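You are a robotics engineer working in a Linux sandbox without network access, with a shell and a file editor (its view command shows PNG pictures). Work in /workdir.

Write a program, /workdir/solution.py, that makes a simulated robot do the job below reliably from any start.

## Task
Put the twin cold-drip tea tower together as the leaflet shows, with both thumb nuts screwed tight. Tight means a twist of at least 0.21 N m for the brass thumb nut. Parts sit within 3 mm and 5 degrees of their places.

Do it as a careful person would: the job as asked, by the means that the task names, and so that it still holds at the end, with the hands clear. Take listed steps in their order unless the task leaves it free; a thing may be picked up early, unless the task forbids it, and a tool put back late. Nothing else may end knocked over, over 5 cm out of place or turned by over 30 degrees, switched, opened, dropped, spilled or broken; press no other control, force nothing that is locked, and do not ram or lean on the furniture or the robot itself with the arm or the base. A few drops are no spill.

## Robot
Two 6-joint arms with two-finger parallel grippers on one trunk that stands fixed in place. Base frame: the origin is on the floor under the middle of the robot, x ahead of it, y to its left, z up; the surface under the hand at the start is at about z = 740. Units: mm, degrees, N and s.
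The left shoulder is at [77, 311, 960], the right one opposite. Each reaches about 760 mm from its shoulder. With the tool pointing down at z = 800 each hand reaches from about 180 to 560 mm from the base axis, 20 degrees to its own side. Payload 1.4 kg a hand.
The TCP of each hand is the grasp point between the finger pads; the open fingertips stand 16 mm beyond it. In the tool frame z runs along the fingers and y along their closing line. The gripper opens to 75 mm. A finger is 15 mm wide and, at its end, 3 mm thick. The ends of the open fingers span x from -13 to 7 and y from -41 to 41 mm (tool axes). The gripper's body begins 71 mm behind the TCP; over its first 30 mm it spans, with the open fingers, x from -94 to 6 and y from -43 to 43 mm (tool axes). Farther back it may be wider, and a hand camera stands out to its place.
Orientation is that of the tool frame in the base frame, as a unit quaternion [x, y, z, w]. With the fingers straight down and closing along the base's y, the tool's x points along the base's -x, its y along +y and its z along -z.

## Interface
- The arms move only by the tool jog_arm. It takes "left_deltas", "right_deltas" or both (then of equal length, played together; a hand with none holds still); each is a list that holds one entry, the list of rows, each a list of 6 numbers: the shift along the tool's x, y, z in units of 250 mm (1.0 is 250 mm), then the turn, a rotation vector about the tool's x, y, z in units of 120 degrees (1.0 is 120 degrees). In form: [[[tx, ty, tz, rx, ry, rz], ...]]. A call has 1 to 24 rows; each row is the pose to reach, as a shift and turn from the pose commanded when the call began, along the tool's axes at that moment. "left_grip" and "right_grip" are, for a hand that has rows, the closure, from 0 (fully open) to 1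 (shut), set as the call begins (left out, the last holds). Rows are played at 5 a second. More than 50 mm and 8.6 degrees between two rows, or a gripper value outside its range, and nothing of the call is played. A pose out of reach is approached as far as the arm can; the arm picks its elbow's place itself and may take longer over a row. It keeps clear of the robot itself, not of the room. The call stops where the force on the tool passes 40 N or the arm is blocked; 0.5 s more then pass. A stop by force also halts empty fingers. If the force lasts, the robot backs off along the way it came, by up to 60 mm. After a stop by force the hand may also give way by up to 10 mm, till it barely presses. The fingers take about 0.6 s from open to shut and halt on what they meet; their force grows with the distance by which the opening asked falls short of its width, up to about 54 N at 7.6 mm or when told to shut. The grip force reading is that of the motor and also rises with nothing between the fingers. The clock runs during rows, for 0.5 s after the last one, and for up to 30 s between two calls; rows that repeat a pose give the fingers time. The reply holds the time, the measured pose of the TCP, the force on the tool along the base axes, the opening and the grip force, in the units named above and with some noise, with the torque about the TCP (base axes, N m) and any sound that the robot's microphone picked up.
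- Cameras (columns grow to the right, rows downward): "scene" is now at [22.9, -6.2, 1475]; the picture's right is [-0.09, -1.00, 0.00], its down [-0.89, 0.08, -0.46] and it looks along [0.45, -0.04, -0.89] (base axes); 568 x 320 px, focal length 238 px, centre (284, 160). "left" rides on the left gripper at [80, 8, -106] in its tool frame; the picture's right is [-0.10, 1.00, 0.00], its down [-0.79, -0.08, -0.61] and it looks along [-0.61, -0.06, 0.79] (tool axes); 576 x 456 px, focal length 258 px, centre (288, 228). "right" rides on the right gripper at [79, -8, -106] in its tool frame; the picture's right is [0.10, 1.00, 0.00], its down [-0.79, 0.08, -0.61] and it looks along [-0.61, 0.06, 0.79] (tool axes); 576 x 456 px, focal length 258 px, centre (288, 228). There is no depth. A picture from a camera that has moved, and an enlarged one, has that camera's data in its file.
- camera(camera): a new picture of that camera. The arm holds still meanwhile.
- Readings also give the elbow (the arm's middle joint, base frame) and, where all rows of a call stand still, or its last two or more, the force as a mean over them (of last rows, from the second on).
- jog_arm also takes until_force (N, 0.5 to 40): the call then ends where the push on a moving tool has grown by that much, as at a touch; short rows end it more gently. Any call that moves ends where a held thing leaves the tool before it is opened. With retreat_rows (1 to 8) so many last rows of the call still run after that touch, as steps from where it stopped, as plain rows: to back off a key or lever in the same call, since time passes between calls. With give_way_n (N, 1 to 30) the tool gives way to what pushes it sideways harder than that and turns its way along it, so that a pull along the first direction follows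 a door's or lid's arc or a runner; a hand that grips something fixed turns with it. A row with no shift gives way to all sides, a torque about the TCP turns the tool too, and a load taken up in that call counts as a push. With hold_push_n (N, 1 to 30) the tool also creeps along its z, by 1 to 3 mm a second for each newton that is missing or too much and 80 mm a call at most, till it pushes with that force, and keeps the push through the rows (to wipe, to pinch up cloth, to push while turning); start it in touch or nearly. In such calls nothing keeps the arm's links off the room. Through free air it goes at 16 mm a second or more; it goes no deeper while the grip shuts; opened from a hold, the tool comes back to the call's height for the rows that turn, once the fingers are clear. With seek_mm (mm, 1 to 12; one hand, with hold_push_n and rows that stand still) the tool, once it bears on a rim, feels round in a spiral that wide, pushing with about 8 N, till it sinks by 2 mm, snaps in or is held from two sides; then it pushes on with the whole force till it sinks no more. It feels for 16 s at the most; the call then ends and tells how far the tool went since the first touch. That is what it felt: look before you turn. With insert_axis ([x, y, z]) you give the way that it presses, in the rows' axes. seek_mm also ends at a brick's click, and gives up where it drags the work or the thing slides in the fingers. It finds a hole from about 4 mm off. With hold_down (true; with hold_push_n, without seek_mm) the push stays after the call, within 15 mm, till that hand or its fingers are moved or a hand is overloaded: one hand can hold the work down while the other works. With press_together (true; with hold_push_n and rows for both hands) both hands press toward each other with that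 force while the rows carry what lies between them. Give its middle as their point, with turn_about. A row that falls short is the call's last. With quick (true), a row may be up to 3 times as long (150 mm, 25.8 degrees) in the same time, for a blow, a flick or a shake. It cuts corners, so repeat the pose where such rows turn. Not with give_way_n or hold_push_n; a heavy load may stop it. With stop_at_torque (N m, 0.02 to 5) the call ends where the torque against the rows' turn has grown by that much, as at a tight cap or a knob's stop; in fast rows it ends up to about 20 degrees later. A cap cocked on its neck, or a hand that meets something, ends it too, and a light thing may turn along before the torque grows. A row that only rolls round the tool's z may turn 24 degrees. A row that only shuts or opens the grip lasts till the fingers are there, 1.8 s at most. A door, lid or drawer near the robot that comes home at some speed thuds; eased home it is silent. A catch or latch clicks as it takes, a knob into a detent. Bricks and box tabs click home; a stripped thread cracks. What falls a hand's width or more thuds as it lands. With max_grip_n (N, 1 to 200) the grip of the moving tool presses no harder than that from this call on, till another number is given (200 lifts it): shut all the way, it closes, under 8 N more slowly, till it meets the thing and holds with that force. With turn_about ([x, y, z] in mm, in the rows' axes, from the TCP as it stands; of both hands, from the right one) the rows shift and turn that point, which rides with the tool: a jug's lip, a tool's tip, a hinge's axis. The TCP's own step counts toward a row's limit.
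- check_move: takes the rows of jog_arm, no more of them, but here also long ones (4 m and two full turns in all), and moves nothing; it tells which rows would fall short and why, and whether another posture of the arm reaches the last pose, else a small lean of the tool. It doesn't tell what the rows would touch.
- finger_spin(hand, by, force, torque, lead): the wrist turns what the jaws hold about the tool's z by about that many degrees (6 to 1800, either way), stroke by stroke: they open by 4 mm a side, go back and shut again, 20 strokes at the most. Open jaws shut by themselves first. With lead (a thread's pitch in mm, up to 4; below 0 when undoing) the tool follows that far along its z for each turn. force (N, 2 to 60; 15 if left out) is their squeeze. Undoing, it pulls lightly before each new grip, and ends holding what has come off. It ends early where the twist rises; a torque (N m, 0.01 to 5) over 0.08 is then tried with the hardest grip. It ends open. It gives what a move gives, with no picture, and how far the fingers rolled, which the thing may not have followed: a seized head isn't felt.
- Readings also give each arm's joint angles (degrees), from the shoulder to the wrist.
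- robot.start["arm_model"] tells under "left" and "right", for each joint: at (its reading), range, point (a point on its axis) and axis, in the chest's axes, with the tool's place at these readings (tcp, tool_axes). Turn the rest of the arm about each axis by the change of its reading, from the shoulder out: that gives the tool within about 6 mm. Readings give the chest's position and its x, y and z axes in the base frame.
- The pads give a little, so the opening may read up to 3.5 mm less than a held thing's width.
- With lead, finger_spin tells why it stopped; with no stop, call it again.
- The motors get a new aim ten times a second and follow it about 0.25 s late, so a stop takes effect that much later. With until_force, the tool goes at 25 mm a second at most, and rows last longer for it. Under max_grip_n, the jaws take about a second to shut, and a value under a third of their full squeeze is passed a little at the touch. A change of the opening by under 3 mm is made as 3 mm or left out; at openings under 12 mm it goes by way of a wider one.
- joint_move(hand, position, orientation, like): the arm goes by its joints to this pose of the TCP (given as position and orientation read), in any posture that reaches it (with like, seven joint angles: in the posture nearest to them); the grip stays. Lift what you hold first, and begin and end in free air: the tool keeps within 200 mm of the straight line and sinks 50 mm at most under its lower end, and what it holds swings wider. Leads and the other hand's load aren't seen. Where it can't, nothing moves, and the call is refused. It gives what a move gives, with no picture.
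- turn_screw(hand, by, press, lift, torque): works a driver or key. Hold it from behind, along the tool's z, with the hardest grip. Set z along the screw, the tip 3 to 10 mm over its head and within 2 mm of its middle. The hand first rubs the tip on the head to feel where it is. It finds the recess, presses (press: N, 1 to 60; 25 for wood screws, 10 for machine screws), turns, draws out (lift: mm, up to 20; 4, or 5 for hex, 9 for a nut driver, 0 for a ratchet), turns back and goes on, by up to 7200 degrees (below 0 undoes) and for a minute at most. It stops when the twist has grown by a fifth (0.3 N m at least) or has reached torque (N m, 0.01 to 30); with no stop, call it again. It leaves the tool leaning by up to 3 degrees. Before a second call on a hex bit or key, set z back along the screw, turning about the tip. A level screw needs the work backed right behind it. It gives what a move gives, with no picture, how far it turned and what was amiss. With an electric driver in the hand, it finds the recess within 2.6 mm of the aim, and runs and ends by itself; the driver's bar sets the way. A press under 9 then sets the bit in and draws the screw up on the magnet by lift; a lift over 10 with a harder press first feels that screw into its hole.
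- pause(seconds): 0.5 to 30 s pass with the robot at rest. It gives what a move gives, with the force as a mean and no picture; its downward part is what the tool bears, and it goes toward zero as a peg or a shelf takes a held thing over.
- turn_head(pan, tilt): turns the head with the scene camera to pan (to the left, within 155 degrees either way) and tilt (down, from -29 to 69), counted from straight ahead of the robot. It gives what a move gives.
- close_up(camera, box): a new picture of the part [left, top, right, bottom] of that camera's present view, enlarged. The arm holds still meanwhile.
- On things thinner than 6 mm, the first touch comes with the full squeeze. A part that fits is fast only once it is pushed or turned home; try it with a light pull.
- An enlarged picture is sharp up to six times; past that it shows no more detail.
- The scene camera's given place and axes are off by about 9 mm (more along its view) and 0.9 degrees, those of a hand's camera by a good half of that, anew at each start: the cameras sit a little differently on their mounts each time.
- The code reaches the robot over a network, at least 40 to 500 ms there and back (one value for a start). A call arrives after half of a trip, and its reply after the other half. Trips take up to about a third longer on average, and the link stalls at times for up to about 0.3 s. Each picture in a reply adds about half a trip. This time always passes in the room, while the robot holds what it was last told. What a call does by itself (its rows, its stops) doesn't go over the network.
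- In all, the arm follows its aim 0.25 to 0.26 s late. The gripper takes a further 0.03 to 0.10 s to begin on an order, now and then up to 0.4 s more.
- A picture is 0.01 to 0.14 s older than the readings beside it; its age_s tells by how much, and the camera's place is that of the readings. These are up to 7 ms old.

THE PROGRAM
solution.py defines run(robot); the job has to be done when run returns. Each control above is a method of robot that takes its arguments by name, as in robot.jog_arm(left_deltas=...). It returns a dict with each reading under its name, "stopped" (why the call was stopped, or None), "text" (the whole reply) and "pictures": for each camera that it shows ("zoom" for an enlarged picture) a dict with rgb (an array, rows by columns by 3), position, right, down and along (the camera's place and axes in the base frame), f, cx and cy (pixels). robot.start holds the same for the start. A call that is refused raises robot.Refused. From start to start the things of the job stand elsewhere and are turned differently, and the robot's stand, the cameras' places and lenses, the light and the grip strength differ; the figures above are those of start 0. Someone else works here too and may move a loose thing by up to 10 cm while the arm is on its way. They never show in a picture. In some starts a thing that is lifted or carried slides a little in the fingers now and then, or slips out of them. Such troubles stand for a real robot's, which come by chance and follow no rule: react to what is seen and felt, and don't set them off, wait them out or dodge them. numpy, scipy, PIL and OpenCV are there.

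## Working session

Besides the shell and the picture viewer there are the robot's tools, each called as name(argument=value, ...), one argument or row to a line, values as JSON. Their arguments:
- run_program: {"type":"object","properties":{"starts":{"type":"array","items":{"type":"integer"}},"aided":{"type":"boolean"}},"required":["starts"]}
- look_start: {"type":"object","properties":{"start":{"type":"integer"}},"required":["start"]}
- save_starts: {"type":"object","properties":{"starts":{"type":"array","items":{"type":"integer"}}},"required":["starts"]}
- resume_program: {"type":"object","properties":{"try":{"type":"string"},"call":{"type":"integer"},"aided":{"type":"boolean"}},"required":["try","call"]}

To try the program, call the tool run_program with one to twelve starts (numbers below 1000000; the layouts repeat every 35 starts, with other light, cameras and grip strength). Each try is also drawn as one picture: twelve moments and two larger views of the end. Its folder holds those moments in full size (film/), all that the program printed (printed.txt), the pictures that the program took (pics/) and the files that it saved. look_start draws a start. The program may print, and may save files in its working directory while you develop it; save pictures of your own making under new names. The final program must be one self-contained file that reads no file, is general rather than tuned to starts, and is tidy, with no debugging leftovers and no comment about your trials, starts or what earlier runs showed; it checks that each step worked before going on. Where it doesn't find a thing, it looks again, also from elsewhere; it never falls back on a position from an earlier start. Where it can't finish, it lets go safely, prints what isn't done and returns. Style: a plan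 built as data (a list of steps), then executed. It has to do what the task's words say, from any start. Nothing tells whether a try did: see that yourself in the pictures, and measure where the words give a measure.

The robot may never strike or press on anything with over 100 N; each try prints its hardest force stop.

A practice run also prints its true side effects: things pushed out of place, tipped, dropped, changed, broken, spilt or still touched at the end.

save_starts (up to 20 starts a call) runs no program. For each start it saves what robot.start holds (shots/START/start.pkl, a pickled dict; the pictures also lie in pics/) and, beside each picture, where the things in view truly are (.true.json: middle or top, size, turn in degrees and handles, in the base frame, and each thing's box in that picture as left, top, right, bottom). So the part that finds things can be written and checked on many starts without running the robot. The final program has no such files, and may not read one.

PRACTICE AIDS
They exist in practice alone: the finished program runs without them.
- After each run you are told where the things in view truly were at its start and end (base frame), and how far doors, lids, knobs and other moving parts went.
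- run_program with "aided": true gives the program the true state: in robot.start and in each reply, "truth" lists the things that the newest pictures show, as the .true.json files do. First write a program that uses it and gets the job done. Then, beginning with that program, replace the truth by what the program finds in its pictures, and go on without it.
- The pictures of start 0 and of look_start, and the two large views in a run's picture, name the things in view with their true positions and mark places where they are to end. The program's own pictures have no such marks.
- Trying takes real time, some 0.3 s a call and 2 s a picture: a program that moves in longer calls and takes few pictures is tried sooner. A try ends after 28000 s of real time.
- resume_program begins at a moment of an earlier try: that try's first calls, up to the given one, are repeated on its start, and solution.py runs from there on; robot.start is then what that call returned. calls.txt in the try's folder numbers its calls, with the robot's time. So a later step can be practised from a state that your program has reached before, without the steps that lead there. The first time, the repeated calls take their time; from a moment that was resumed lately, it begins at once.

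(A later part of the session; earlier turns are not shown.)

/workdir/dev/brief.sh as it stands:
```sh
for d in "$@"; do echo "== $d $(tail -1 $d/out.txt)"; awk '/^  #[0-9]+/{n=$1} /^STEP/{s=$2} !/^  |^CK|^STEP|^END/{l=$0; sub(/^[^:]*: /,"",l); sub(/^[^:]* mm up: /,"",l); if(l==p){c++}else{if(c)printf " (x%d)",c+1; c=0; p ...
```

run_program(
  starts=[175,177,179,188,190,203,208,211,231,233,236,239],
  aided=true,
)

```text
start 175: the program ran to its end; ended at 2558 s after 1136 calls; force stops 0; side effects: none; picture: runs/034_start175/film.png
truly, at the start (base frame, mm): slate tower base middle [440.0, -2.0, 872.0], turned -40.0 degrees; walnut shelf middle [234.0, 265.0, 758.0], turned -85.0 degrees; walnut shelf middle [324.0, 273.0, 758.0], turned -85.0 degrees; bamboo spacer middle [451.0, 358.0, 798.0], turned -82.0 degrees; bamboo spacer middle [467.0, 239.0, 798.0], turned -82.0 degrees; glass flask middle [250.0, -71.0, 779.0], turned -9.0 degrees; amber leaf chamber middle [662.0, -458.0, 776.0], turned -46.0 degrees; steel filter middle [360.0, -232.0, 774.0], turned 120.0 degrees; blue water tank middle [647.0, -367.0, 786.0], turned 55.0 degrees; walnut lid middle [248.0, -352.0, 749.0], turned 17.0 degrees; drip needle middle [526.0, 247.0, 790.0], turned -82.0 degrees; bamboo spacer middle [459.0, 299.0, 798.0], turned -82.0 degrees; bamboo spacer middle [474.0, 180.0, 798.0], turned -82.0 degrees; glass flask middle [372.0, -522.0, 779.0], turned 97.0 degrees; amber leaf chamber middle [489.0, -510.0, 776.0], turned 68.0 degrees; steel filter middle [264.0, -204.0, 774.0], turned 105.0 degrees
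truly, at the end (base frame, mm): slate tower base middle [439.0, -2.0, 872.0], turned -40.0 degrees; walnut shelf middle [440.0, -3.0, 980.0], turned -40.0 degrees; walnut shelf middle [439.0, -2.0, 868.0], turned -40.0 degrees; bamboo spacer middle [354.0, 70.0, 924.0], turned -145.0 degrees; bamboo spacer middle [353.0, 70.0, 812.0], turned -130.0 degrees; glass flask middle [405.0, 26.0, 796.0], turned -34.0 degrees; amber leaf chamber middle [404.0, 27.0, 890.0], turned 20.0 degrees; steel filter middle [473.0, -31.0, 913.0], turned 95.0 degrees; blue water tank middle [474.0, -31.0, 1012.0], turned 120.0 degrees; walnut lid middle [474.0, -31.0, 1060.0], turned 67.0 degrees; drip needle middle [474.0, -31.0, 1040.0], turned -114.0 degrees; bamboo spacer middle [525.0, -75.0, 924.0], turned -174.0 degrees; bamboo spacer middle [525.0, -75.0, 812.0], turned -130.0 degrees; glass flask middle [472.0, -31.0, 796.0], turned -169.0 degrees; amber leaf chamber middle [472.0, -31.0, 890.0], turned 157.0 degrees; steel filter middle [405.0, 27.0, 913.0], turned 125.0 degrees

start 177: the program ran to its end; ended at 2242 s after 1067 calls; force stops 0; side effects: none; picture: runs/034_start177/film.png
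truly, at the start (base frame, mm): slate tower base middle [368.0, -29.0, 872.0], turned 55.0 degrees; walnut shelf middle [192.0, 308.0, 758.0], turned -91.0 degrees; walnut shelf middle [282.0, 306.0, 758.0], turned -91.0 degrees; bamboo spacer middle [401.0, 388.0, 798.0], turned -80.0 degrees; bamboo spacer middle [421.0, 270.0, 798.0], turned -80.0 degrees; glass flask middle [279.0, -241.0, 779.0], turned -101.0 degrees; amber leaf chamber middle [535.0, -348.0, 776.0], turned 141.0 degrees; steel filter middle [202.0, -215.0, 774.0], turned -171.0 degrees; blue water tank middle [411.0, -227.0, 792.0], turned -89.0 degrees; walnut lid middle [192.0, -341.0, 749.0], turned 24.0 degrees; drip needle middle [481.0, 280.0, 790.0], turned -80.0 degrees; bamboo spacer middle [411.0, 329.0, 798.0], turned -80.0 degrees; bamboo spacer middle [432.0, 211.0, 798.0], turned -80.0 degrees; glass flask middle [303.0, -343.0, 779.0], turned 149.0 degrees; steel filter middle [306.0, -470.0, 774.0], turned 9.0 degrees; blue water tank middle [497.0, -235.0, 786.0], turned -14.0 degrees
truly, at the end (base frame, mm): slate tower base middle [367.0, -29.0, 872.0], turned 55.0 degrees; walnut shelf middle [367.0, -30.0, 980.0], turned -125.0 degrees; walnut shelf middle [367.0, -30.0, 868.0], turned -125.0 degrees; bamboo spacer middle [303.0, -121.0, 924.0], turned -170.0 degrees; bamboo spacer middle [432.0, 62.0, 812.0], turned -125.0 degrees; glass flask middle [342.0, -65.0, 796.0], turned -140.0 degrees; amber leaf chamber middle [393.0, 7.0, 890.0], turned -126.0 degrees; steel filter middle [343.0, -67.0, 913.0], turned 3.0 degrees; blue water tank middle [341.0, -67.0, 1012.0], turned -95.0 degrees; walnut lid middle [341.0, -66.0, 1060.0], turned 25.0 degrees; drip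 needle middle [341.0, -66.0, 1040.0], turned -171.0 degrees; bamboo spacer middle [432.0, 63.0, 924.0], turned -140.0 degrees; bamboo spacer middle [303.0, -120.0, 812.0], turned -155.0 degrees; glass flask middle [394.0, 6.0, 796.0], turned -160.0 degrees; amber leaf chamber middle [341.0, -67.0, 890.0], turned -33.0 degrees; steel filter middle [393.0, 6.0, 913.0], turned 153.0 degrees

start 179: the program ran to its end; ended at 530 s after 366 calls; force stops 0; side effects: none; picture: runs/034_start179/film.png
truly, at the start (base frame, mm): slate tower base middle [460.0, 27.0, 872.0], turned 75.0 degrees; walnut shelf middle [200.0, 314.0, 758.0], turned -84.0 degrees; walnut shelf middle [337.0, 415.0, 752.0], turned 85.0 degrees; bamboo spacer middle [438.0, 415.0, 798.0], turned -84.0 degrees; bamboo spacer middle [451.0, 296.0, 798.0], turned -84.0 degrees; glass flask middle [302.0, 83.0, 779.0], turned -74.0 degrees; amber leaf chamber middle [213.0, -219.0, 776.0], turned -74.0 degrees; steel filter middle [230.0, -323.0, 774.0], turned -66.0 degrees; blue water tank middle [323.0, -350.0, 786.0], turned -118.0 degrees; drip needle middle [511.0, 302.0, 790.0], turned -84.0 degrees; bamboo spacer middle [444.0, 355.0, 798.0], turned -84.0 degrees; bamboo spacer middle [458.0, 236.0, 798.0], turned -84.0 degrees; glass flask middle [207.0, -46.0, 779.0], turned 163.0 degrees; amber leaf chamber middle [606.0, -370.0, 776.0], turned 124.0 degrees; steel filter middle [328.0, -180.0, 774.0], turned -148.0 degrees; blue water tank middle [314.0, -45.0, 786.0], turned -35.0 degrees
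truly, at the end (base frame, mm): slate tower base middle [460.0, 27.0, 872.0], turned 75.0 degrees; walnut shelf middle [200.0, 314.0, 758.0], turned -84.0 degrees; walnut shelf middle [337.0, 415.0, 752.0], turned 85.0 degrees; bamboo spacer middle [438.0, 415.0, 798.0], turned -84.0 degrees; bamboo spacer middle [431.0, -81.0, 812.0], turned -149.0 degrees; glass flask middle [470.0, 69.0, 796.0], turned 16.0 degrees; amber leaf chamber middle [213.0, -219.0, 776.0], turned -74.0 degrees; steel filter middle [230.0, -323.0, 774.0], turned -66.0 degrees; blue water tank middle [323.0, -350.0, 786.0], turned -118.0 degrees; walnut lid middle [284.0, -554.0, 749.0], turned 162.0 degrees; drip needle middle [511.0, 302.0, 790.0], turned -84.0 degrees; bamboo spacer middle [444.0, 355.0, 798.0], turned -84.0 degrees; bamboo spacer middle [489.0, 135.0, 812.0], turned -105.0 degrees; glass flask middle [447.0, -16.0, 796.0], turned -77.0 degrees; amber leaf chamber middle [606.0, -370.0, 776.0], turned 124.0 degrees; steel filter middle [328.0, -180.0, 774.0], turned -148.0 degrees

start 188: the program ran to its end; ended at 1981 s after 991 calls; force stops 0; side effects: none; picture: runs/034_start188/film.png
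truly, at the start (base frame, mm): slate tower base middle [321.0, -54.0, 872.0], turned -39.0 degrees; walnut shelf middle [189.0, 239.0, 758.0], turned -84.0 degrees; walnut shelf middle [278.0, 249.0, 758.0], turned -84.0 degrees; bamboo spacer middle [386.0, 317.0, 798.0], turned -96.0 degrees; bamboo spacer middle [373.0, 198.0, 798.0], turned -96.0 degrees; glass flask middle [308.0, -251.0, 779.0], turned 141.0 degrees; amber leaf chamber middle [330.0, -511.0, 776.0], turned -90.0 degrees; steel filter middle [183.0, -269.0, 774.0], turned 70.0 degrees; blue water tank middle [323.0, -382.0, 774.0], turned 93.0 degrees; walnut lid middle [245.0, -516.0, 749.0], turned -27.0 degrees; bamboo spacer middle [380.0, 257.0, 798.0], turned -96.0 degrees; bamboo spacer middle [367.0, 138.0, 798.0], turned -96.0 degrees; glass flask middle [242.0, -383.0, 779.0], turned -137.0 degrees; amber leaf chamber middle [410.0, -645.0, 776.0], turned 172.0 degrees; steel filter middle [286.0, -620.0, 774.0], turned -162.0 degrees; blue water tank middle [499.0, -415.0, 786.0], turned -90.0 degrees
truly, at the end (base frame, mm): slate tower base middle [321.0, -54.0, 872.0], turned -39.0 degrees; walnut shelf middle [321.0, -54.0, 980.0], turned -39.0 degrees; walnut shelf middle [320.0, -53.0, 868.0], turned -39.0 degrees; bamboo spacer middle [234.0, 17.0, 812.0], turned -143.0 degrees; bamboo spacer middle [408.0, -124.0, 924.0], turned -84.0 degrees; glass flask middle [356.0, -82.0, 796.0], turned -167.0 degrees; amber leaf chamber middle [355.0, -81.0, 890.0], turned 22.0 degrees; steel filter middle [285.0, -25.0, 913.0], turned 2.0 degrees; blue water tank middle [287.0, -26.0, 1012.0], turned -16.0 degrees; walnut lid middle [286.0, -25.0, 1060.0], turned 144.0 degrees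; drip needle middle [354.0, -82.0, 1040.0], turned 140.0 degrees; bamboo spacer middle [233.0, 16.0, 924.0], turned -173.0 degrees; bamboo spacer middle [408.0, -124.0, 812.0], turned -144.0 degrees; glass flask middle [287.0, -25.0, 796.0], turned -101.0 degrees; amber leaf chamber middle [285.0, -25.0, 890.0], turned -16.0 degrees; blue water tank middle [356.0, -82.0, 1012.0], turned 6.0 degrees

start 190: the program ran to its end; ended at 2118 s after 1022 calls; force stops 0; side effects: none; picture: runs/034_start190/film.png
truly, at the start (base frame, mm): slate tower base middle [450.0, -90.0, 872.0], turned -90.0 degrees; walnut shelf middle [277.0, 228.0, 758.0], turned -96.0 degrees; walnut shelf middle [366.0, 219.0, 758.0], turned -96.0 degrees; bamboo spacer middle [451.0, 322.0, 798.0], turned -87.0 degrees; bamboo spacer middle [458.0, 202.0, 798.0], turned -87.0 degrees; glass flask middle [279.0, -269.0, 779.0], turned 94.0 degrees; steel filter middle [297.0, -9.0, 774.0], turned -103.0 degrees; blue water tank middle [610.0, -57.0, 786.0], turned -21.0 degrees; walnut lid middle [296.0, -429.0, 749.0], turned -13.0 degrees; drip needle middle [518.0, 206.0, 790.0], turned -87.0 degrees; bamboo spacer middle [455.0, 262.0, 798.0], turned -87.0 degrees; bamboo spacer middle [462.0, 142.0, 798.0], turned -87.0 degrees; glass flask middle [406.0, -292.0, 779.0], turned -119.0 degrees; steel filter middle [301.0, -134.0, 774.0], turned 77.0 degrees; blue water tank middle [619.0, -275.0, 786.0], turned -77.0 degrees; walnut lid middle [405.0, -448.0, 749.0], turned -45.0 degrees
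truly, at the end (base frame, mm): slate tower base middle [450.0, -90.0, 872.0], turned -90.0 degrees; walnut shelf middle [450.0, -90.0, 868.0], turned -90.0 degrees; walnut shelf middle [450.0, -90.0, 980.0], turned -90.0 degrees; bamboo spacer middle [450.0, 21.0, 924.0], turned -150.0 degrees; bamboo spacer middle [450.0, 22.0, 812.0], turned -120.0 degrees; glass flask middle [450.0, -134.0, 796.0], turned 109.0 degrees; amber leaf chamber middle [450.0, -45.0, 890.0], turned 45.0 degrees; steel filter middle [450.0, -134.0, 913.0], turned -159.0 degrees; blue water tank middle [449.0, -45.0, 1012.0], turned -111.0 degrees; walnut lid middle [449.0, -43.0, 1060.0], turned 94.0 degrees; drip needle middle [449.0, -136.0, 1040.0], turned -149.0 degrees; bamboo spacer middle [450.0, -202.0, 924.0], turned -105.0 degrees; bamboo spacer middle [450.0, -203.0, 812.0], turned -105.0 degrees; glass flask middle [450.0, -47.0, 796.0], turned -90.0 degrees; amber leaf chamber middle [450.0, -134.0, 890.0], turned 76.0 degrees; steel filter middle [449.0, -45.0, 913.0], turned 32.0 degrees

start 203: the program ran to its end; ended at 2294 s after 1113 calls; force stops 0; side effects: none; picture: runs/034_start203/film.png
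truly, at the start (base frame, mm): slate tower base middle [483.0, 33.0, 872.0], turned 71.0 degrees; walnut shelf middle [259.0, 346.0, 758.0], turned -94.0 degrees; walnut shelf middle [349.0, 339.0, 758.0], turned -94.0 degrees; bamboo spacer middle [449.0, 425.0, 798.0], turned -87.0 degrees; bamboo spacer middle [456.0, 305.0, 798.0], turned -87.0 degrees; glass flask middle [247.0, -1.0, 779.0], turned -179.0 degrees; amber leaf chamber middle [318.0, -477.0, 776.0], turned 110.0 degrees; steel filter middle [375.0, -148.0, 774.0], turned 90.0 degrees; blue water tank middle [244.0, -348.0, 786.0], turned 147.0 degrees; walnut lid middle [618.0, -247.0, 749.0], turned -114.0 degrees; bamboo spacer middle [453.0, 365.0, 798.0], turned -87.0 degrees; bamboo spacer middle [459.0, 245.0, 798.0], turned -87.0 degrees; glass flask middle [265.0, -147.0, 779.0], turned 109.0 degrees; amber leaf chamber middle [492.0, -512.0, 776.0], turned -103.0 degrees; steel filter middle [548.0, -373.0, 774.0], turned 138.0 degrees; blue water tank middle [470.0, -273.0, 792.0], turned -90.0 degrees
truly, at the end (base frame, mm): slate tower base middle [482.0, 33.0, 872.0], turned 71.0 degrees; walnut shelf middle [482.0, 33.0, 980.0], turned -109.0 degrees; walnut shelf middle [482.0, 33.0, 868.0], turned -109.0 degrees; bamboo spacer middle [446.0, -72.0, 924.0], turned -138.0 degrees; bamboo spacer middle [445.0, -72.0, 812.0], turned -154.0 degrees; glass flask middle [468.0, -9.0, 796.0], turned -168.0 degrees; amber leaf chamber middle [466.0, -9.0, 890.0], turned -180.0 degrees; steel filter middle [497.0, 76.0, 913.0], turned 116.0 degrees; blue water tank middle [467.0, -8.0, 1012.0], turned -40.0 degrees; walnut lid middle [466.0, -9.0, 1060.0], turned -120.0 degrees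; drip needle middle [466.0, -9.0, 1040.0], turned -169.0 degrees; bamboo spacer middle [519.0, 139.0, 924.0], turned -138.0 degrees; bamboo spacer middle [519.0, 139.0, 812.0], turned -108.0 degrees; glass flask middle [497.0, 76.0, 796.0], turned 45.0 degrees; amber leaf chamber middle [496.0, 77.0, 890.0], turned 12.0 degrees; steel filter middle [465.0, -9.0, 913.0], turned 147.0 degrees

start 208: the program ran to its end; ended at 1851 s after 974 calls; force stops 0; side effects: none; picture: runs/034_start208/film.png
truly, at the start (base frame, mm): slate tower base middle [361.0, -14.0, 872.0], turned -173.0 degrees; walnut shelf middle [259.0, 241.0, 758.0], turned -85.0 degrees; walnut shelf middle [348.0, 325.0, 758.0], turned 95.0 degrees; bamboo spacer middle [441.0, 328.0, 798.0], turned -74.0 degrees; bamboo spacer middle [475.0, 213.0, 798.0], turned -74.0 degrees; glass flask middle [376.0, -335.0, 779.0], turned -79.0 degrees; amber leaf chamber middle [569.0, -181.0, 776.0], turned -64.0 degrees; steel filter middle [404.0, -167.0, 774.0], turned 80.0 degrees; blue water tank middle [275.0, -149.0, 786.0], turned -35.0 degrees; walnut lid middle [320.0, -584.0, 749.0], turned 30.0 degrees; drip needle middle [532.0, 230.0, 790.0], turned -74.0 degrees; bamboo spacer middle [458.0, 271.0, 798.0], turned -74.0 degrees; bamboo spacer middle [492.0, 156.0, 798.0], turned -74.0 degrees; glass flask middle [471.0, -193.0, 779.0], turned 88.0 degrees; amber leaf chamber middle [320.0, -237.0, 776.0], turned 148.0 degrees; steel filter middle [237.0, -370.0, 774.0], turned -68.0 degrees
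truly, at the end (base frame, mm): slate tower base middle [361.0, -13.0, 872.0], turned -173.0 degrees; walnut shelf middle [361.0, -14.0, 980.0], turned -173.0 degrees; walnut shelf middle [361.0, -13.0, 868.0], turned 7.0 degrees; bamboo spacer middle [250.0, -28.0, 924.0], turned -159.0 degrees; bamboo spacer middle [250.0, -28.0, 812.0], turned -142.0 degrees; glass flask middle [316.0, -19.0, 796.0], turned -57.0 degrees; amber leaf chamber middle [406.0, -7.0, 890.0], turned -28.0 degrees; blue water tank middle [316.0, -20.0, 1012.0], turned -58.0 degrees; walnut lid middle [317.0, -20.0, 1060.0], turned -173.0 degrees; drip needle middle [406.0, -9.0, 1040.0], turned -141.0 degrees; bamboo spacer middle [473.0, 0.0, 924.0], turned -113.0 degrees; glass flask middle [405.0, -8.0, 796.0], turned 110.0 degrees; blue water tank middle [406.0, -8.0, 1012.0], turned 127.0 degrees; walnut lid middle [405.0, -9.0, 1060.0], turned -92.0 degrees; drip needle middle [318.0, -21.0, 1040.0], turned -142.0 degrees; brass thumb nut middle [473.0, 0.0, 994.0], turned -85.0 degrees

start 211: the program ran to its end; ended at 2252 s after 1108 calls; force stops 0; side effects: none; picture: runs/034_start211/film.png
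truly, at the start (base frame, mm): slate tower base middle [470.0, 56.0, 872.0], turned -106.0 degrees; walnut shelf middle [298.0, 341.0, 758.0], turned -87.0 degrees; walnut shelf middle [369.0, 356.0, 758.0], turned -87.0 degrees; bamboo spacer middle [491.0, 349.0, 798.0], turned -112.0 degrees; glass flask middle [607.0, -72.0, 779.0], turned -83.0 degrees; amber leaf chamber middle [589.0, -450.0, 776.0], turned 89.0 degrees; steel filter middle [381.0, -135.0, 774.0], turned -77.0 degrees; blue water tank middle [607.0, 54.0, 786.0], turned -88.0 degrees; walnut lid middle [311.0, -429.0, 749.0], turned 53.0 degrees; drip needle middle [546.0, 326.0, 790.0], turned -112.0 degrees; bamboo spacer middle [513.0, 404.0, 798.0], turned -112.0 degrees; bamboo spacer middle [468.0, 293.0, 798.0], turned -112.0 degrees; glass flask middle [700.0, -192.0, 779.0], turned 152.0 degrees; amber leaf chamber middle [628.0, -328.0, 776.0], turned 79.0 degrees; steel filter middle [368.0, -253.0, 774.0], turned -60.0 degrees; blue water tank middle [318.0, 56.0, 786.0], turned -103.0 degrees
truly, at the end (base frame, mm): slate tower base middle [470.0, 57.0, 872.0], turned -106.0 degrees; walnut shelf middle [470.0, 57.0, 980.0], turned 74.0 degrees; walnut shelf middle [470.0, 57.0, 868.0], turned -106.0 degrees; bamboo spacer middle [440.0, -51.0, 924.0], turned -165.0 degrees; bamboo spacer middle [440.0, -51.0, 812.0], turned 180.0 degrees; glass flask middle [481.0, 99.0, 796.0], turned -69.0 degrees; amber leaf chamber middle [458.0, 13.0, 890.0], turned 59.0 degrees; steel filter middle [482.0, 100.0, 913.0], turned -63.0 degrees; blue water tank middle [457.0, 13.0, 1012.0], turned -122.0 degrees; walnut lid middle [457.0, 13.0, 1060.0], turned 171.0 degrees; drip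 needle middle [481.0, 99.0, 1040.0], turned -104.0 degrees; bamboo spacer middle [500.0, 164.0, 924.0], turned -150.0 degrees; bamboo spacer middle [500.0, 165.0, 812.0], turned -135.0 degrees; glass flask middle [457.0, 14.0, 796.0], turned -136.0 degrees; amber leaf chamber middle [482.0, 101.0, 890.0], turned 168.0 degrees; steel filter middle [457.0, 13.0, 913.0], turned -47.0 degrees

start 231: the program ran to its end; ended at 918 s after 533 calls; force stops 0; side effects: none; picture: runs/034_start231/film.png
truly, at the start (base frame, mm): slate tower base middle [343.0, -34.0, 872.0], turned -89.0 degrees; walnut shelf middle [268.0, 272.0, 758.0], turned -92.0 degrees; walnut shelf middle [545.0, 404.0, 746.0], turned 84.0 degrees; bamboo spacer middle [363.0, 390.0, 798.0], turned -89.0 degrees; bamboo spacer middle [366.0, 270.0, 798.0], turned -89.0 degrees; glass flask middle [213.0, 59.0, 779.0], turned -59.0 degrees; amber leaf chamber middle [471.0, -148.0, 776.0], turned 132.0 degrees; steel filter middle [319.0, -413.0, 774.0], turned 175.0 degrees; blue water tank middle [469.0, -40.0, 786.0], turned 152.0 degrees; walnut lid middle [245.0, -309.0, 749.0], turned -57.0 degrees; drip needle middle [426.0, 271.0, 790.0], turned -89.0 degrees; bamboo spacer middle [365.0, 330.0, 798.0], turned -89.0 degrees; bamboo spacer middle [367.0, 210.0, 798.0], turned -89.0 degrees; glass flask middle [413.0, -558.0, 779.0], turned 19.0 degrees; amber leaf chamber middle [232.0, -451.0, 776.0], turned -175.0 degrees; steel filter middle [193.0, -87.0, 774.0], turned -109.0 degrees
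truly, at the end (base frame, mm): slate tower base middle [343.0, -34.0, 872.0], turned -89.0 degrees; walnut shelf middle [343.0, -34.0, 868.0], turned -89.0 degrees; walnut shelf middle [545.0, 404.0, 746.0], turned 84.0 degrees; bamboo spacer middle [363.0, 390.0, 798.0], turned -89.0 degrees; bamboo spacer middle [345.0, -146.0, 812.0], turned -179.0 degrees; glass flask middle [342.0, 11.0, 796.0], turned -35.0 degrees; amber leaf chamber middle [342.0, 12.0, 890.0], turned 118.0 degrees; steel filter middle [343.0, 12.0, 913.0], turned -50.0 degrees; blue water tank middle [469.0, -40.0, 786.0], turned 152.0 degrees; walnut lid middle [245.0, -309.0, 749.0], turned -57.0 degrees; drip needle middle [426.0, 271.0, 790.0], turned -89.0 degrees; bamboo spacer middle [365.0, 330.0, 798.0], turned -89.0 degrees; bamboo spacer middle [341.0, 78.0, 812.0], turned -136.0 degrees; glass flask middle [345.0, -79.0, 796.0], turned 20.0 degrees; amber leaf chamber middle [344.0, -79.0, 890.0], turned -174.0 degrees; steel filter middle [193.0, -87.0, 774.0], turned -109.0 degrees

start 233: the program ran to its end; ended at 2484 s after 1082 calls; force stops 0; side effects: none; picture: runs/034_start233/film.png
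truly, at the start (base frame, mm): slate tower base middle [445.0, 65.0, 872.0], turned -162.0 degrees; walnut shelf middle [221.0, 86.0, 746.0], turned 93.0 degrees; walnut shelf middle [344.0, 367.0, 758.0], turned -78.0 degrees; bamboo spacer middle [492.0, 401.0, 798.0], turned -88.0 degrees; bamboo spacer middle [496.0, 281.0, 798.0], turned -88.0 degrees; glass flask middle [343.0, -219.0, 779.0], turned -12.0 degrees; amber leaf chamber middle [565.0, -151.0, 776.0], turned -138.0 degrees; steel filter middle [370.0, -136.0, 774.0], turned -30.0 degrees; blue water tank middle [567.0, -551.0, 786.0], turned 166.0 degrees; walnut lid middle [248.0, -372.0, 749.0], turned -103.0 degrees; drip needle middle [556.0, 282.0, 790.0], turned -88.0 degrees; bamboo spacer middle [494.0, 341.0, 798.0], turned -88.0 degrees; bamboo spacer middle [498.0, 221.0, 798.0], turned -88.0 degrees; glass flask middle [246.0, -256.0, 779.0], turned -172.0 degrees; amber leaf chamber middle [372.0, -370.0, 776.0], turned -39.0 degrees; steel filter middle [386.0, -486.0, 774.0], turned 141.0 degrees
truly, at the end (base frame, mm): slate tower base middle [445.0, 65.0, 872.0], turned -162.0 degrees; walnut shelf middle [445.0, 65.0, 980.0], turned -162.0 degrees; walnut shelf middle [444.0, 65.0, 868.0], turned -162.0 degrees; bamboo spacer middle [551.0, 100.0, 924.0], turned -117.0 degrees; bamboo spacer middle [338.0, 30.0, 812.0], turned -161.0 degrees; glass flask middle [488.0, 79.0, 796.0], turned 35.0 degrees; amber leaf chamber middle [486.0, 80.0, 890.0], turned -89.0 degrees; blue water tank middle [487.0, 79.0, 1012.0], turned -72.0 degrees; walnut lid middle [402.0, 53.0, 1060.0], turned 35.0 degrees; drip needle middle [487.0, 79.0, 1040.0], turned -85.0 degrees; bamboo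 spacer middle [339.0, 30.0, 924.0], turned -147.0 degrees; glass flask middle [401.0, 50.0, 796.0], turned 161.0 degrees; amber leaf chamber middle [402.0, 52.0, 890.0], turned -36.0 degrees; blue water tank middle [403.0, 52.0, 1012.0], turned 40.0 degrees; walnut lid middle [486.0, 80.0, 1060.0], turned -26.0 degrees; drip needle middle [401.0, 53.0, 1040.0], turned -101.0 degrees

start 236: the program ran to its end; ended at 2238 s after 1105 calls; force stops 0; side effects: none; picture: runs/034_start236/film.png
truly, at the start (base frame, mm): slate tower base middle [462.0, -19.0, 872.0], turned -80.0 degrees; walnut shelf middle [224.0, 203.0, 758.0], turned -86.0 degrees; walnut shelf middle [314.0, 209.0, 758.0], turned -86.0 degrees; bamboo spacer middle [453.0, 356.0, 798.0], turned -84.0 degrees; bamboo spacer middle [467.0, 237.0, 798.0], turned -84.0 degrees; glass flask middle [221.0, -217.0, 779.0], turned -165.0 degrees; amber leaf chamber middle [230.0, -307.0, 776.0], turned -79.0 degrees; steel filter middle [282.0, -4.0, 774.0], turned -105.0 degrees; blue water tank middle [567.0, -228.0, 776.0], turned 122.0 degrees; walnut lid middle [304.0, -509.0, 749.0], turned -120.0 degrees; drip needle middle [526.0, 243.0, 790.0], turned -84.0 degrees; bamboo spacer middle [460.0, 296.0, 798.0], turned -84.0 degrees; bamboo spacer middle [474.0, 177.0, 798.0], turned -84.0 degrees; glass flask middle [222.0, -399.0, 779.0], turned 20.0 degrees; amber leaf chamber middle [564.0, -397.0, 776.0], turned -88.0 degrees; steel filter middle [558.0, -542.0, 774.0], turned -5.0 degrees
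truly, at the end (base frame, mm): slate tower base middle [462.0, -19.0, 872.0], turned -80.0 degrees; walnut shelf middle [462.0, -19.0, 980.0], turned -80.0 degrees; walnut shelf middle [462.0, -19.0, 868.0], turned -80.0 degrees; bamboo spacer middle [442.0, 92.0, 924.0], turned -127.0 degrees; bamboo spacer middle [442.0, 92.0, 812.0], turned -111.0 degrees; glass flask middle [469.0, -64.0, 796.0], turned -80.0 degrees; amber leaf chamber middle [470.0, -64.0, 890.0], turned 9.0 degrees; steel filter middle [469.0, -64.0, 913.0], turned -169.0 degrees; blue water tank middle [453.0, 25.0, 1012.0], turned 142.0 degrees; walnut lid middle [452.0, 26.0, 1060.0], turned 11.0 degrees; drip needle middle [470.0, -62.0, 1040.0], turned -18.0 degrees; bamboo spacer middle [481.0, -129.0, 924.0], turned -156.0 degrees; bamboo spacer middle [481.0, -129.0, 812.0], turned -141.0 degrees; glass flask middle [455.0, 25.0, 796.0], turned 57.0 degrees; amber leaf chamber middle [454.0, 26.0, 890.0], turned -4.0 degrees; steel filter middle [452.0, 26.0, 913.0], turned 110.0 degrees

start 239: the program ran to its end; ended at 2314 s after 1020 calls; force stops 0; side effects: none; picture: runs/034_start239/film.png
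truly, at the start (base frame, mm): slate tower base middle [341.0, -84.0, 872.0], turned -1.0 degrees; walnut shelf middle [218.0, 147.0, 758.0], turned -91.0 degrees; walnut shelf middle [308.0, 146.0, 758.0], turned -91.0 degrees; bamboo spacer middle [420.0, 231.0, 798.0], turned -92.0 degrees; bamboo spacer middle [416.0, 111.0, 798.0], turned -92.0 degrees; glass flask middle [343.0, -331.0, 779.0], turned -30.0 degrees; amber leaf chamber middle [481.0, -203.0, 776.0], turned -152.0 degrees; steel filter middle [263.0, -215.0, 774.0], turned -162.0 degrees; blue water tank middle [387.0, -217.0, 786.0], turned 146.0 degrees; walnut lid middle [576.0, -603.0, 749.0], turned 19.0 degrees; drip needle middle [475.0, 109.0, 790.0], turned -92.0 degrees; bamboo spacer middle [418.0, 171.0, 798.0], turned -92.0 degrees; bamboo spacer middle [413.0, 52.0, 798.0], turned -92.0 degrees; glass flask middle [343.0, -646.0, 779.0], turned -180.0 degrees; amber leaf chamber middle [676.0, -446.0, 776.0], turned 68.0 degrees; steel filter middle [332.0, -521.0, 774.0], turned -55.0 degrees
truly, at the end (base frame, mm): slate tower base middle [341.0, -84.0, 872.0], turned -1.0 degrees; walnut shelf middle [341.0, -84.0, 980.0], turned 179.0 degrees; walnut shelf middle [342.0, -84.0, 868.0], turned 179.0 degrees; bamboo spacer middle [230.0, -82.0, 924.0], turned -166.0 degrees; bamboo spacer middle [453.0, -87.0, 812.0], turned -136.0 degrees; glass flask middle [385.0, -86.0, 796.0], turned -46.0 degrees; amber leaf chamber middle [386.0, -84.0, 890.0], turned -153.0 degrees; blue water tank middle [295.0, -83.0, 1012.0], turned 129.0 degrees; walnut lid middle [385.0, -83.0, 1060.0], turned 93.0 degrees; drip needle middle [385.0, -84.0, 1040.0], turned -150.0 degrees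; bamboo spacer middle [453.0, -86.0, 924.0], turned -107.0 degrees; bamboo spacer middle [229.0, -81.0, 812.0], turned -151.0 degrees; glass flask middle [297.0, -85.0, 796.0], turned -121.0 degrees; amber leaf chamber middle [297.0, -83.0, 890.0], turned 157.0 degrees; blue water tank middle [386.0, -84.0, 1012.0], turned 6.0 degrees; walnut lid middle [294.0, -82.0, 1060.0], turned -58.0 degrees
```

```bash
cd /workdir; bash dev/brief.sh runs/034_*; python3 dev/final.py runs/034_*; grep -c "flipped True" runs/034_*/out.txt | tr '\n' ' '; grep -h binds runs/034_*/out.txt
```

```text
== runs/034_start175 END [#1136 t2558 real4271 cpu202 290MB]
  s6 #210 stopped in row 6 (left hand): the held thing left the tool; the commanded pose is now the measured one
  s8 #299 the chamber is not where it was
  s17 #826 the nut is not tight
  s19 #900 the tank has moved
  s19 #910 the tank is not where it was
  s23 #1134 FINISHED
== runs/034_start177 END [#1067 t2242 real3633 cpu251 622MB]
  s14 #558 stopped in row 6 (left hand): the held thing left the tool; the commanded pose is now the measured one
  s21 #945 the lid is not seated
  s23 #1064 FINISHED
== runs/034_start179 END [#366 t468 real765 cpu90 253MB]
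  s1 #73 table: the right arm fell short
  s6 #264 no hand can take the shelf to its place (x12)
  s6 #365 GAVE UP
== runs/034_start188 END [#991 t1981 real3120 cpu202 621MB]
  s13 #502 a move is out of the left arm's reach
  s23 #989 FINISHED
== runs/034_start190 END [#1022 t2118 real3389 cpu185 249MB]
  s23 #1020 FINISHED
== runs/034_start203 END [#1113 t2294 real3961 cpu204 264MB]
  s19 #839 the tank is not where it was
  s23 #1110 FINISHED
== runs/034_start208 END [#974 t1851 real3142 cpu169 234MB]
  s14 #545 stopped in row 6 (left hand): the held thing left the tool; the commanded pose is now the measured one
  s23 #971 FINISHED
== runs/034_start211 END [#1108 t2252 real4014 cpu191 281MB]
  s6 #263 the tank has moved
  s23 #1105 FINISHED
== runs/034_start231 END [#533 t910 real1135 cpu106 244MB]
  s10 #395 the filter is not where it was (x3)
  s10 #457 the filter has moved
  s10 #476 the filter is not where it was
  s10 #494 no hand can take the filter to its place (x7)
  s10 #532 GAVE UP
== runs/034_start233 END [#1082 t2484 real4156 cpu214 626MB]
  s18 #758 the tank is not where it was
  s23 #1080 FINISHED
== runs/034_start236 END [#1105 t2238 real3893 cpu216 627MB]
  s22 #994 the needle binds in its hole
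  s23 #1102 FINISHED
== runs/034_start239 END [#1020 t2314 real3716 cpu211 617MB]
  s23 #1017 FINISHED
034_start175 base moved 1 | sp 1.0/0 0.2/0 1.0/0 0.8/0 | fl 1.5/0 1.0/0 | sh 0.0/0 1.4/0 | ch 1.5/0 0.5/0 | fi 0.5/0 0.5/0 | nu - - | ta 0.5/0 - | li 0.5/0 - | ne 0.5/0 -
034_start177 base moved 1 | sp 1.1/0 0.8/0 0.8/0 0.4/0 | fl 2.2/0 1.2/0 | sh 1.0/0 1.0/0 | ch 0.9/0 1.2/0 | fi 1.9/0 2.1/0 | nu - - | ta - 1.2/0 | li - 0.2/0 | ne - 0.2/0
034_start179 base moved 0 | sp 0.2/0 0.2/0 0.2/13 0.2/11 | fl 2.2/0 1.4/0 | sh - - | ch - - | fi - - | nu - - | ta - - | li - - | ne - -
034_start188 base moved 0 | sp 0.5/0 0.5/0 0.5/0 1.1/0 | fl 0.3/0 1.2/0 | sh 1.4/0 0.0/0 | ch 1.6/0 1.2/0 | fi 0.3/0 1.2/0 | nu - - | ta - 1.0/0 | li - 0.7/0 | ne 2.0/0 -
034_start190 base moved 0 | sp 1.0/0 0.0/0 0.0/0 1.0/0 | fl 1.0/0 2.0/0 | sh 0.0/0 0.0/0 | ch 1.0/0 0.0/0 | fi 1.0/0 1.0/0 | nu - - | ta - 1.0/0 | li - 2.2/0 | ne 1.4/0 -
034_start203 base moved 1 | sp 0.5/0 1.0/0 0.5/0 1.0/0 | fl 0.6/0 0.9/0 | sh 0.0/0 0.0/0 | ch 1.6/0 1.5/0 | fi 0.6/0 2.4/0 | nu - - | ta - 1.6/0 | li - 1.5/0 | ne - 1.5/0
034_start208 base moved 1 | sp 0.4/0 1.4/0 1.1/0 1.4/0 | fl 0.8/0 0.6/0 | sh 0.0/0 1.0/0 | ch 0.6/0 1.7/0 | fi 1.4/0 2.6/0 | nu - - | ta - 1.6/0 | li - 1.7/0 | ne 1.5/0 -
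034_start211 base moved 1 | sp 0.9/0 0.9/0 1.1/0 0.9/0 | fl 1.9/0 0.6/0 | sh 0.0/0 0.0/0 | ch 0.8/0 0.8/0 | fi 0.5/0 1.0/0 | nu - - | ta - 1.0/0 | li - 1.0/0 | ne 1.9/0 -
034_start231 base moved 0 | sp 0.0/0 0.0/0 1.0/13 0.0/9 | fl 1.2/0 0.2/0 | sh 0.0/0 0.0/10 | ch 0.2/0 1.0/0 | fi - 1.3/0 | nu - - | ta - - | li - - | ne - -
034_start233 base moved 0 | sp 1.5/0 0.6/0 0.6/0 0.6/0 | fl 0.2/0 1.6/0 | sh 1.0/0 0.0/0 | ch 2.1/0 0.9/0 | fi 2.8/0 2.9/0 | nu - - | ta 1.2/0 - | li - 1.9/0 | ne 0.8/0 -
034_start236 base moved 0 | sp 0.5/0 0.9/0 0.5/0 0.9/0 | fl 1.1/0 0.9/0 | sh 0.0/0 0.0/0 | ch 0.7/0 0.7/0 | fi 1.1/0 2.3/0 | nu - - | ta - 1.2/0 | li - 2.3/0 | ne 1.3/0 -
034_start239 base moved 0 | sp 1.0/0 1.0/0 0.0/0 1.0/0 | fl 1.6/0 2.0/0 | sh 1.0/0 0.0/0 | ch 0.8/0 1.0/0 | fi 0.8/0 1.0/0 | nu - - | ta - 1.0/0 | li 2.0/0 - | ne 1.3/0 -
runs/034_start175/out.txt:0 runs/034_start177/out.txt:0 runs/034_start179/out.txt:0 runs/034_start188/out.txt:3 runs/034_start190/out.txt:0 runs/034_start203/out.txt:0 runs/034_start208/out.txt:2 runs/034_start211/out.txt:1 runs/034_start231/out.txt:0 runs/034_start233/out.txt:0 runs/034_start236/out.txt:4 runs/034_start239/out.txt:0   #985 binds 28 5.30 [8.3 15.7 -7.9]
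  #987 binds 36.92 10.22 [1.8 4.5 -4.6]
  #990 binds 54.55 40.91 [-0.9 -1.6 -1.5]
  #992 binds 72.38 57.81 [-0.4 -0.1 -2.2]
  #994 binds 90.58 77.53 [-0.3 -0.5 -0.8]
  #996 binds 105 91.30 [-0.3 0.3 -1.5]
  #1012 binds 28 13.28 [2 3 -1.7]
  #1014 binds 42.61 28.64 [3.3 4.6 -2.1]
  #1016 binds 58.29 41.12 [1.1 0.1 -1.3]
  #1018 binds 71.18 50.85 [1.2 0.9 -1.7]
  #1020 binds 80.73 65.51 [9.7 16.8 -3.1]
  #1022 binds 104.51 86.47 [-0.5 0 -1.3]
  #1036 binds 28 4.36 [1.9 0.4 -6.3]
  #1004 binds 28 7.72 [2.2 0.7 -6.5]
  #1047 binds 28 4.44 [1.4 -0.7 -4.1]
  #976 binds 28 6.14 [2 0.1 -6.9]
  #978 binds 33.37 9.52 [1.2 -0.5 -6]
  #980 binds 37.16 12.68 [0.2 -1.5 -5.9]
  #982 binds 40.95 15.77 [1 0.4 -6.2]
  #984 binds 43.29 18.10 [2.6 -0.8 -7]
  #986 binds 45.29 21.02 [0.4 -0.2 -5.5]
  #988 binds 48.23 23.21 [2 -0.6 -4.6]
  #990 binds 51.02 26.67 [1.5 -0.4 -5.3]
  #992 binds 54.32 28.62 [-1.6 -0.3 -8.5]
  #994 binds 55.71 30.93 [1 -0.4 -5.5]
fit part: needle at -45 mm along, 253 mm up: the needle binds in its hole
  #1026 binds 81.43 64.81 [3.9 8.2 -2.6]
  #1028 binds 95.73 76.03 [2 1.2 -2.2]
```

```bash
cd /workdir && grep -v "locate\|flipped" runs/034_start179/out.txt | cut -c1-190 | awk '/STEP 1 /,/STEP 2 /' | head -40; grep -v "locate\|flipped" runs/034_start179/out.txt | cut -c1-190 | awk '/STEP 6/,/#300/' | head -40; grep "found shelf\|lead shelf" runs/034_start179/out.txt
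```

```text
STEP 1 bring forward: table
  #68 grasp right -3.02 0.13 [207.93 -45.75 739.99] [40 58 3] 30.00 [0.75 -1.3 42.6] [520 -350 740]
  #72 confirm fl:0.89/96 | fl:0.87/113
  #72 confirmed [0.22 0.38 0.12 -0.08 -0.1 0]
bring forward: table: the right arm fell short
  #86 tower 2 0.80 399 [0.06 0.04 0 0 0 0.05]
CK done 1 [#86 t147 real198 cpu24 253MB]
STEP 2 fit part: spacer at -112 mm along, 22 mm up
STEP 6 fit part: shelf at 0 mm along, 122 mm up
fit part: shelf at 0 mm along, 122 mm up: no hand can take the shelf to its place
  #275 tower 2 0.84 497 [-0.07 -0.11 0 0 0 -0.11]
fit part: shelf at 0 mm along, 122 mm up: no hand can take the shelf to its place
  #284 tower 2 0.84 497 [-0.07 -0.11 0 0 0 -0.1]
fit part: shelf at 0 mm along, 122 mm up: no hand can take the shelf to its place
  #293 tower 2 0.84 497 [-0.09 -0.1 0 0 0 -0.11]
fit part: shelf at 0 mm along, 122 mm up: no hand can take the shelf to its place
  #302 tower 2 0.84 497 [-0.07 -0.11 0 0 0 -0.1]
fit part: shelf at 0 mm along, 122 mm up: no hand can take the shelf to its place
  #311 tower 2 0.84 497 [-0.08 -0.1 0 0 0 -0.1]
fit part: shelf at 0 mm along, 122 mm up: no hand can take the shelf to its place
  #320 tower 2 0.84 497 [-0.09 -0.09 0 0 0 -0.12]
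fit part: shelf at 0 mm along, 122 mm up: no hand can take the shelf to its place
  #329 tower 2 0.84 497 [-0.08 -0.11 0 0 0 -0.12]
fit part: shelf at 0 mm along, 122 mm up: no hand can take the shelf to its place
  #338 tower 2 0.84 497 [-0.07 -0.1 0 0 0 -0.1]
fit part: shelf at 0 mm along, 122 mm up: no hand can take the shelf to its place
  #347 tower 2 0.84 497 [-0.11 -0.08 0 0 0 -0.1]
fit part: shelf at 0 mm along, 122 mm up: no hand can take the shelf to its place
  #356 tower 2 0.84 497 [-0.09 -0.09 0 0 0 -0.1]
fit part: shelf at 0 mm along, 122 mm up: no hand can take the shelf to its place
  #365 tower 2 0.84 497 [-0.08 -0.07 0 0 0 -0.09]
fit part: shelf at 0 mm along, 122 mm up: no hand can take the shelf to its place
GAVE UP
END [#366 t468 real765 cpu90 253MB]
  #68 found shelf [202.14 314.86 756.56] 0.45 [0.97 0.97 73] 1.84
  #68 found shelf [342.01 419.27 746.49] 12.42 [0.9 0.68 165] 1.28
```

```bash
cd /workdir && grep -v "locate\|flipped" runs/034_start231/out.txt | cut -c1-190 | awk '/STEP 1 /,/STEP 2 /' | head -20; grep "found filter\|lead filter" runs/034_start231/out.txt | head -20;  grep -v "locate\|flipped" runs/034_start231/out.txt | cut -c1-190 | awk '/STEP 10/,/#500/' | head -70
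```

```text
STEP 1 bring forward: table
  #74 grasp right 15.71 8.43 [208.65 59.86 739.98] [40 58 3] 30.00 [1.06 -1.06 42.6] [570 -425 740]
  #78 confirm fl:0.95/96 | fl:0.79/105
  #78 confirmed [0.37 -0.02 0.14 0.14 0.05 0]
  #81 at grasp [-0.2 -1.81 -0.34 -0.04 0.2 0.12]
  #82 shut [-0.7 -1.95 0.5 0.03 0.14 0.25] 55.80
  #91 put down [0.66 -1.04 1.93 -0.03 -0.08 -0.09]
CK done 1 [#94 t196 real244 cpu23 244MB]
STEP 2 fit part: spacer at -112 mm along, 22 mm up
  #68 found filter [314.74 -413.49 773.31] 0.66 [0.8 0.78 53] 1.58
  #72 found filter [187.53 -86.53 773.31] 0.21 [0.88 1.09 19] 2.00
  #408 found filter [189.93 -86.18 773.36] 0.15 [0.87 0.66 68] 1.74
  #425 found filter [189.91 -85.76 773.31] 0.25 [0.85 0.52 87] 1.35
  #442 found filter [342.03 -101.35 887.85] 85.20 [0.76 0.42 68] 1.31
  #467 lead filter [336.82 -105.77 888.03] 102.22 [0.51 0.48 87] 0.63
  #467 lead filter [337.79 -102.14 886.32] 101.90 [0.54 0.22 85] 0.46
  #471 found filter [186.44 -88.31 773.28] 0.86 [0.78 0.86 93] 1.29
  #487 lead filter [188.75 -86.63 773.41] 0.16 [0.82 0.7 81] 1.03
  #494 found filter [184.01 -108.87 753.56] 102.05 [0.69 0.81 81] 1.52
STEP 10 fit part: filter at 45 mm along, 139 mm up
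  #392 grasp right 26.62 12.00 [187.59 -86.42 738.61] [60 13 13] 0.00 [-0 0 73] [270 -425 738.6]
fit part: filter at 45 mm along, 139 mm up: the filter is not where it was
  #403 tower 2 0.83 654 [-0.19 0.29 0 0 0 -0.03]
  #403 searching {'filter': 1} [187.53 -86.53 788.31]
  #405 searching {'filter': 1} [339.74 -79.01 928.7]
  #408 found filter [189.93 -86.18 773.36] 0.15 [0.87 0.66 68] 1.74
  #410 grasp right 28.38 11.61 [189.87 -86.25 738.66] [60 13 13] 0.00 [-0 0 73] [270 -425 738.6]
fit part: filter at 45 mm along, 139 mm up: the filter is not where it was
  #422 tower 2 0.83 654 [-0.15 0.29 0 0 0 -0.02]
  #422 searching {'filter': 1} [189.93 -86.18 788.36]
  #425 found filter [189.91 -85.76 773.31] 0.25 [0.85 0.52 87] 1.35
  #427 grasp right 31.67 11.98 [189.9 -85.61 738.61] [60 13 13] 0.00 [-0 0 73] [270 -425 738.6]
fit part: filter at 45 mm along, 139 mm up: the filter is not where it was
  #439 tower 2 0.84 654 [-0.19 0.29 0 0 0 -0.04]
  #439 searching {'filter': 1} [189.91 -85.76 788.31]
  #442 found filter [342.03 -101.35 887.85] 85.20 [0.76 0.42 68] 1.31
  #451 seated TW:0.83/790 fi:0.28/100 | TW:0.91/581 fi:0.22/136 | TW:0.88/754 fi:0.35/74 | TW:0.91/589 fi:0.53/58
  #451 seated 13.33 15.52 [9.07 -23.11 15.52 -68.87 64.65 73.97]
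  #451 grasp left 19.11 7.12 [316.78 -88.47 894.52] [61 13 5] 90.00 [4.83 -1.29 61] [339.11 -78.51 879]
  #457 confirm fi:0.64/69 | fi:0.30/79
  #457 confirmed [-2.71 -2.64 -11.51 -3.56 4.21 0]
fit part: filter at 45 mm along, 139 mm up: the filter has moved
  #464 tower 2 0.83 646 [-0.18 0.33 0 0 0 -0.04]
  #464 gone filter [339.65 -86.09 895.98] 0.42 36
  #464 searching {'filter': 1} [339.72 -78.97 928.7]
  #467 lead filter [336.82 -105.77 888.03] 102.22 [0.51 0.48 87] 0.63
  #467 lead filter [337.79 -102.14 886.32] 101.90 [0.54 0.22 85] 0.46
  #467 searching {'filter': 1} [238.24 -3.03 755]
  #471 found filter [186.44 -88.31 773.28] 0.86 [0.78 0.86 93] 1.29
  #472 grasp right 32.18 12.00 [186.38 -87.8 738.58] [60 13 13] 0.00 [-0 0 73] [270 -425 738.6]
fit part: filter at 45 mm along, 139 mm up: the filter is not where it was
  #483 tower 2 0.83 654 [0.01 0.32 0 0 0 0.02]
  #483 searching {'filter': 1} [186.44 -88.31 788.28]
  #487 lead filter [188.75 -86.63 773.41] 0.16 [0.82 0.7 81] 1.03
  #487 searching {'filter': 1} [339.72 -78.97 928.7]
  #489 searching {'filter': 1} [238.24 -3.03 755]
  #494 found filter [184.01 -108.87 753.56] 102.05 [0.69 0.81 81] 1.52
fit part: filter at 45 mm along, 139 mm up: no hand can take the filter to its place
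  #502 tower 2 0.83 654 [-0.12 0.29 0 0 0 -0.02]
fit part: filter at 45 mm along, 139 mm up: no hand can take the filter to its place
  #508 tower 2 0.83 654 [-0.15 0.29 0 0 0 -0.03]
fit part: filter at 45 mm along, 139 mm up: no hand can take the filter to its place
  #514 tower 2 0.84 654 [-0.14 0.29 0 0 0 -0.02]
fit part: filter at 45 mm along, 139 mm up: no hand can take the filter to its place
  #520 tower 2 0.84 654 [-0.09 0.29 0 0 0 -0.03]
fit part: filter at 45 mm along, 139 mm up: no hand can take the filter to its place
  #526 tower 2 0.84 654 [-0.15 0.29 0 0 0 -0.04]
fit part: filter at 45 mm along, 139 mm up: no hand can take the filter to its place
  #532 tower 2 0.83 654 [-0.14 0.31 0 0 0 -0.04]
fit part: filter at 45 mm along, 139 mm up: no hand can take the filter to its place
GAVE UP
END [#533 t910 real1135 cpu106 244MB]
```

```bash
cd /workdir && ls runs/034_start231/v | sed -n '1,400p' | grep -v pkl | tail -25 | tr '\n' ' '; sed -n '/STEP 10/,/#430/p' runs/034_start231/out.txt | grep -v "tower\|search" | head -20; grep filter runs/034_start231/truth.txt | tail; ls runs/034_start231/pics | tail -3; head -3 runs/034_start231/calls.txt; ls runs/034_start179/v | grep -v pkl | head -12 | tr '\n' ' '
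```

```text
0387_sight.jpg 0392_seated.jpg 0403_map.jpg 0405_search.jpg 0408_search.jpg 0422_map.jpg 0425_search.jpg 0439_map.jpg 0442_search.jpg 0451_seated.jpg 0457_confirm.jpg 0464_map.jpg 0467_search.jpg 0471_search.jpg 0483_map.jpg 0487_search.jpg 0489_search.jpg 0494_search.jpg 0502_map.jpg 0508_map.jpg 0514_map.jpg 0520_map.jpg 0526_map.jpg 0532_map.jpg 0533_end.jpg STEP 10 fit part: filter at 45 mm along, 139 mm up
  #392 grasp right 26.62 12.00 [187.59 -86.42 738.61] [60 13 13] 0.00 [-0 0 73] [270 -425 738.6]
  #395    locate filter 3 [0 0] [0 0]
  #395    locate filter 12 [0 0] [0 0]
fit part: filter at 45 mm along, 139 mm up: the filter is not where it was
  #408 found filter [189.93 -86.18 773.36] 0.15 [0.87 0.66 68] 1.74
  #410 grasp right 28.38 11.61 [189.87 -86.25 738.66] [60 13 13] 0.00 [-0 0 73] [270 -425 738.6]
  #414    locate filter 3 [0 0] [0 4]
  #414    locate filter 12 [0 0] [0 4]
fit part: filter at 45 mm along, 139 mm up: the filter is not where it was
  #425 found filter [189.91 -85.76 773.31] 0.25 [0.85 0.52 87] 1.35
  #427 grasp right 31.67 11.98 [189.9 -85.61 738.61] [60 13 13] 0.00 [-0 0 73] [270 -425 738.6]
  #431    locate filter 3 [0 0] [0 4]
  #431    locate filter 12 [0 0] [0 4]
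fit part: filter at 45 mm along, 139 mm up: the filter is not where it was
  #442 found filter [342.03 -101.35 887.85] 85.20 [0.76 0.42 68] 1.31
  #447    locate filter 3 [0.27 0.27] [100 150]
  #447    locate filter 10 [0.28 0.35] [99 111]
  #449    locate filter 3 [0.27 0.24 0.38] [97 131 78]
  #449    locate filter 10 [0.28 0.29 0.34] [100 124 74]
#370 steel filter [340.0, 12.0, 961.0] -49.0 0
#371 steel filter [341.0, 12.0, 963.0] -49.0 0
#372 steel filter [341.0, 13.0, 964.0] -49.0 0
#375 steel filter [343.0, 11.0, 964.0] -49.0 0
#376 steel filter [343.0, 10.0, 964.0] -49.0 0
#381 steel filter [343.0, 12.0, 953.0] -50.0 0
#384 steel filter [342.0, 12.0, 938.0] -50.0 0
#385 steel filter [342.0, 12.0, 913.0] -50.0 1
#388 steel filter [342.0, 11.0, 913.0] -50.0 1
#389 steel filter [343.0, 12.0, 913.0] -50.0 0
583_zoom.png
584_zoom.json
584_zoom.png
1 1.0 s joint_move
2 6.4 s jog_arm
3 7.1 s joint_move
0059_calibration.jpg 0068_map.jpg 0072_confirm.jpg 0086_map.jpg 0090_confirm.jpg 0099_sight.jpg 0103_sight.jpg 0106_sight.jpg 0116_sight.jpg 0121_seated.jpg 0124_confirm.jpg 0134_sight.jpg 
```

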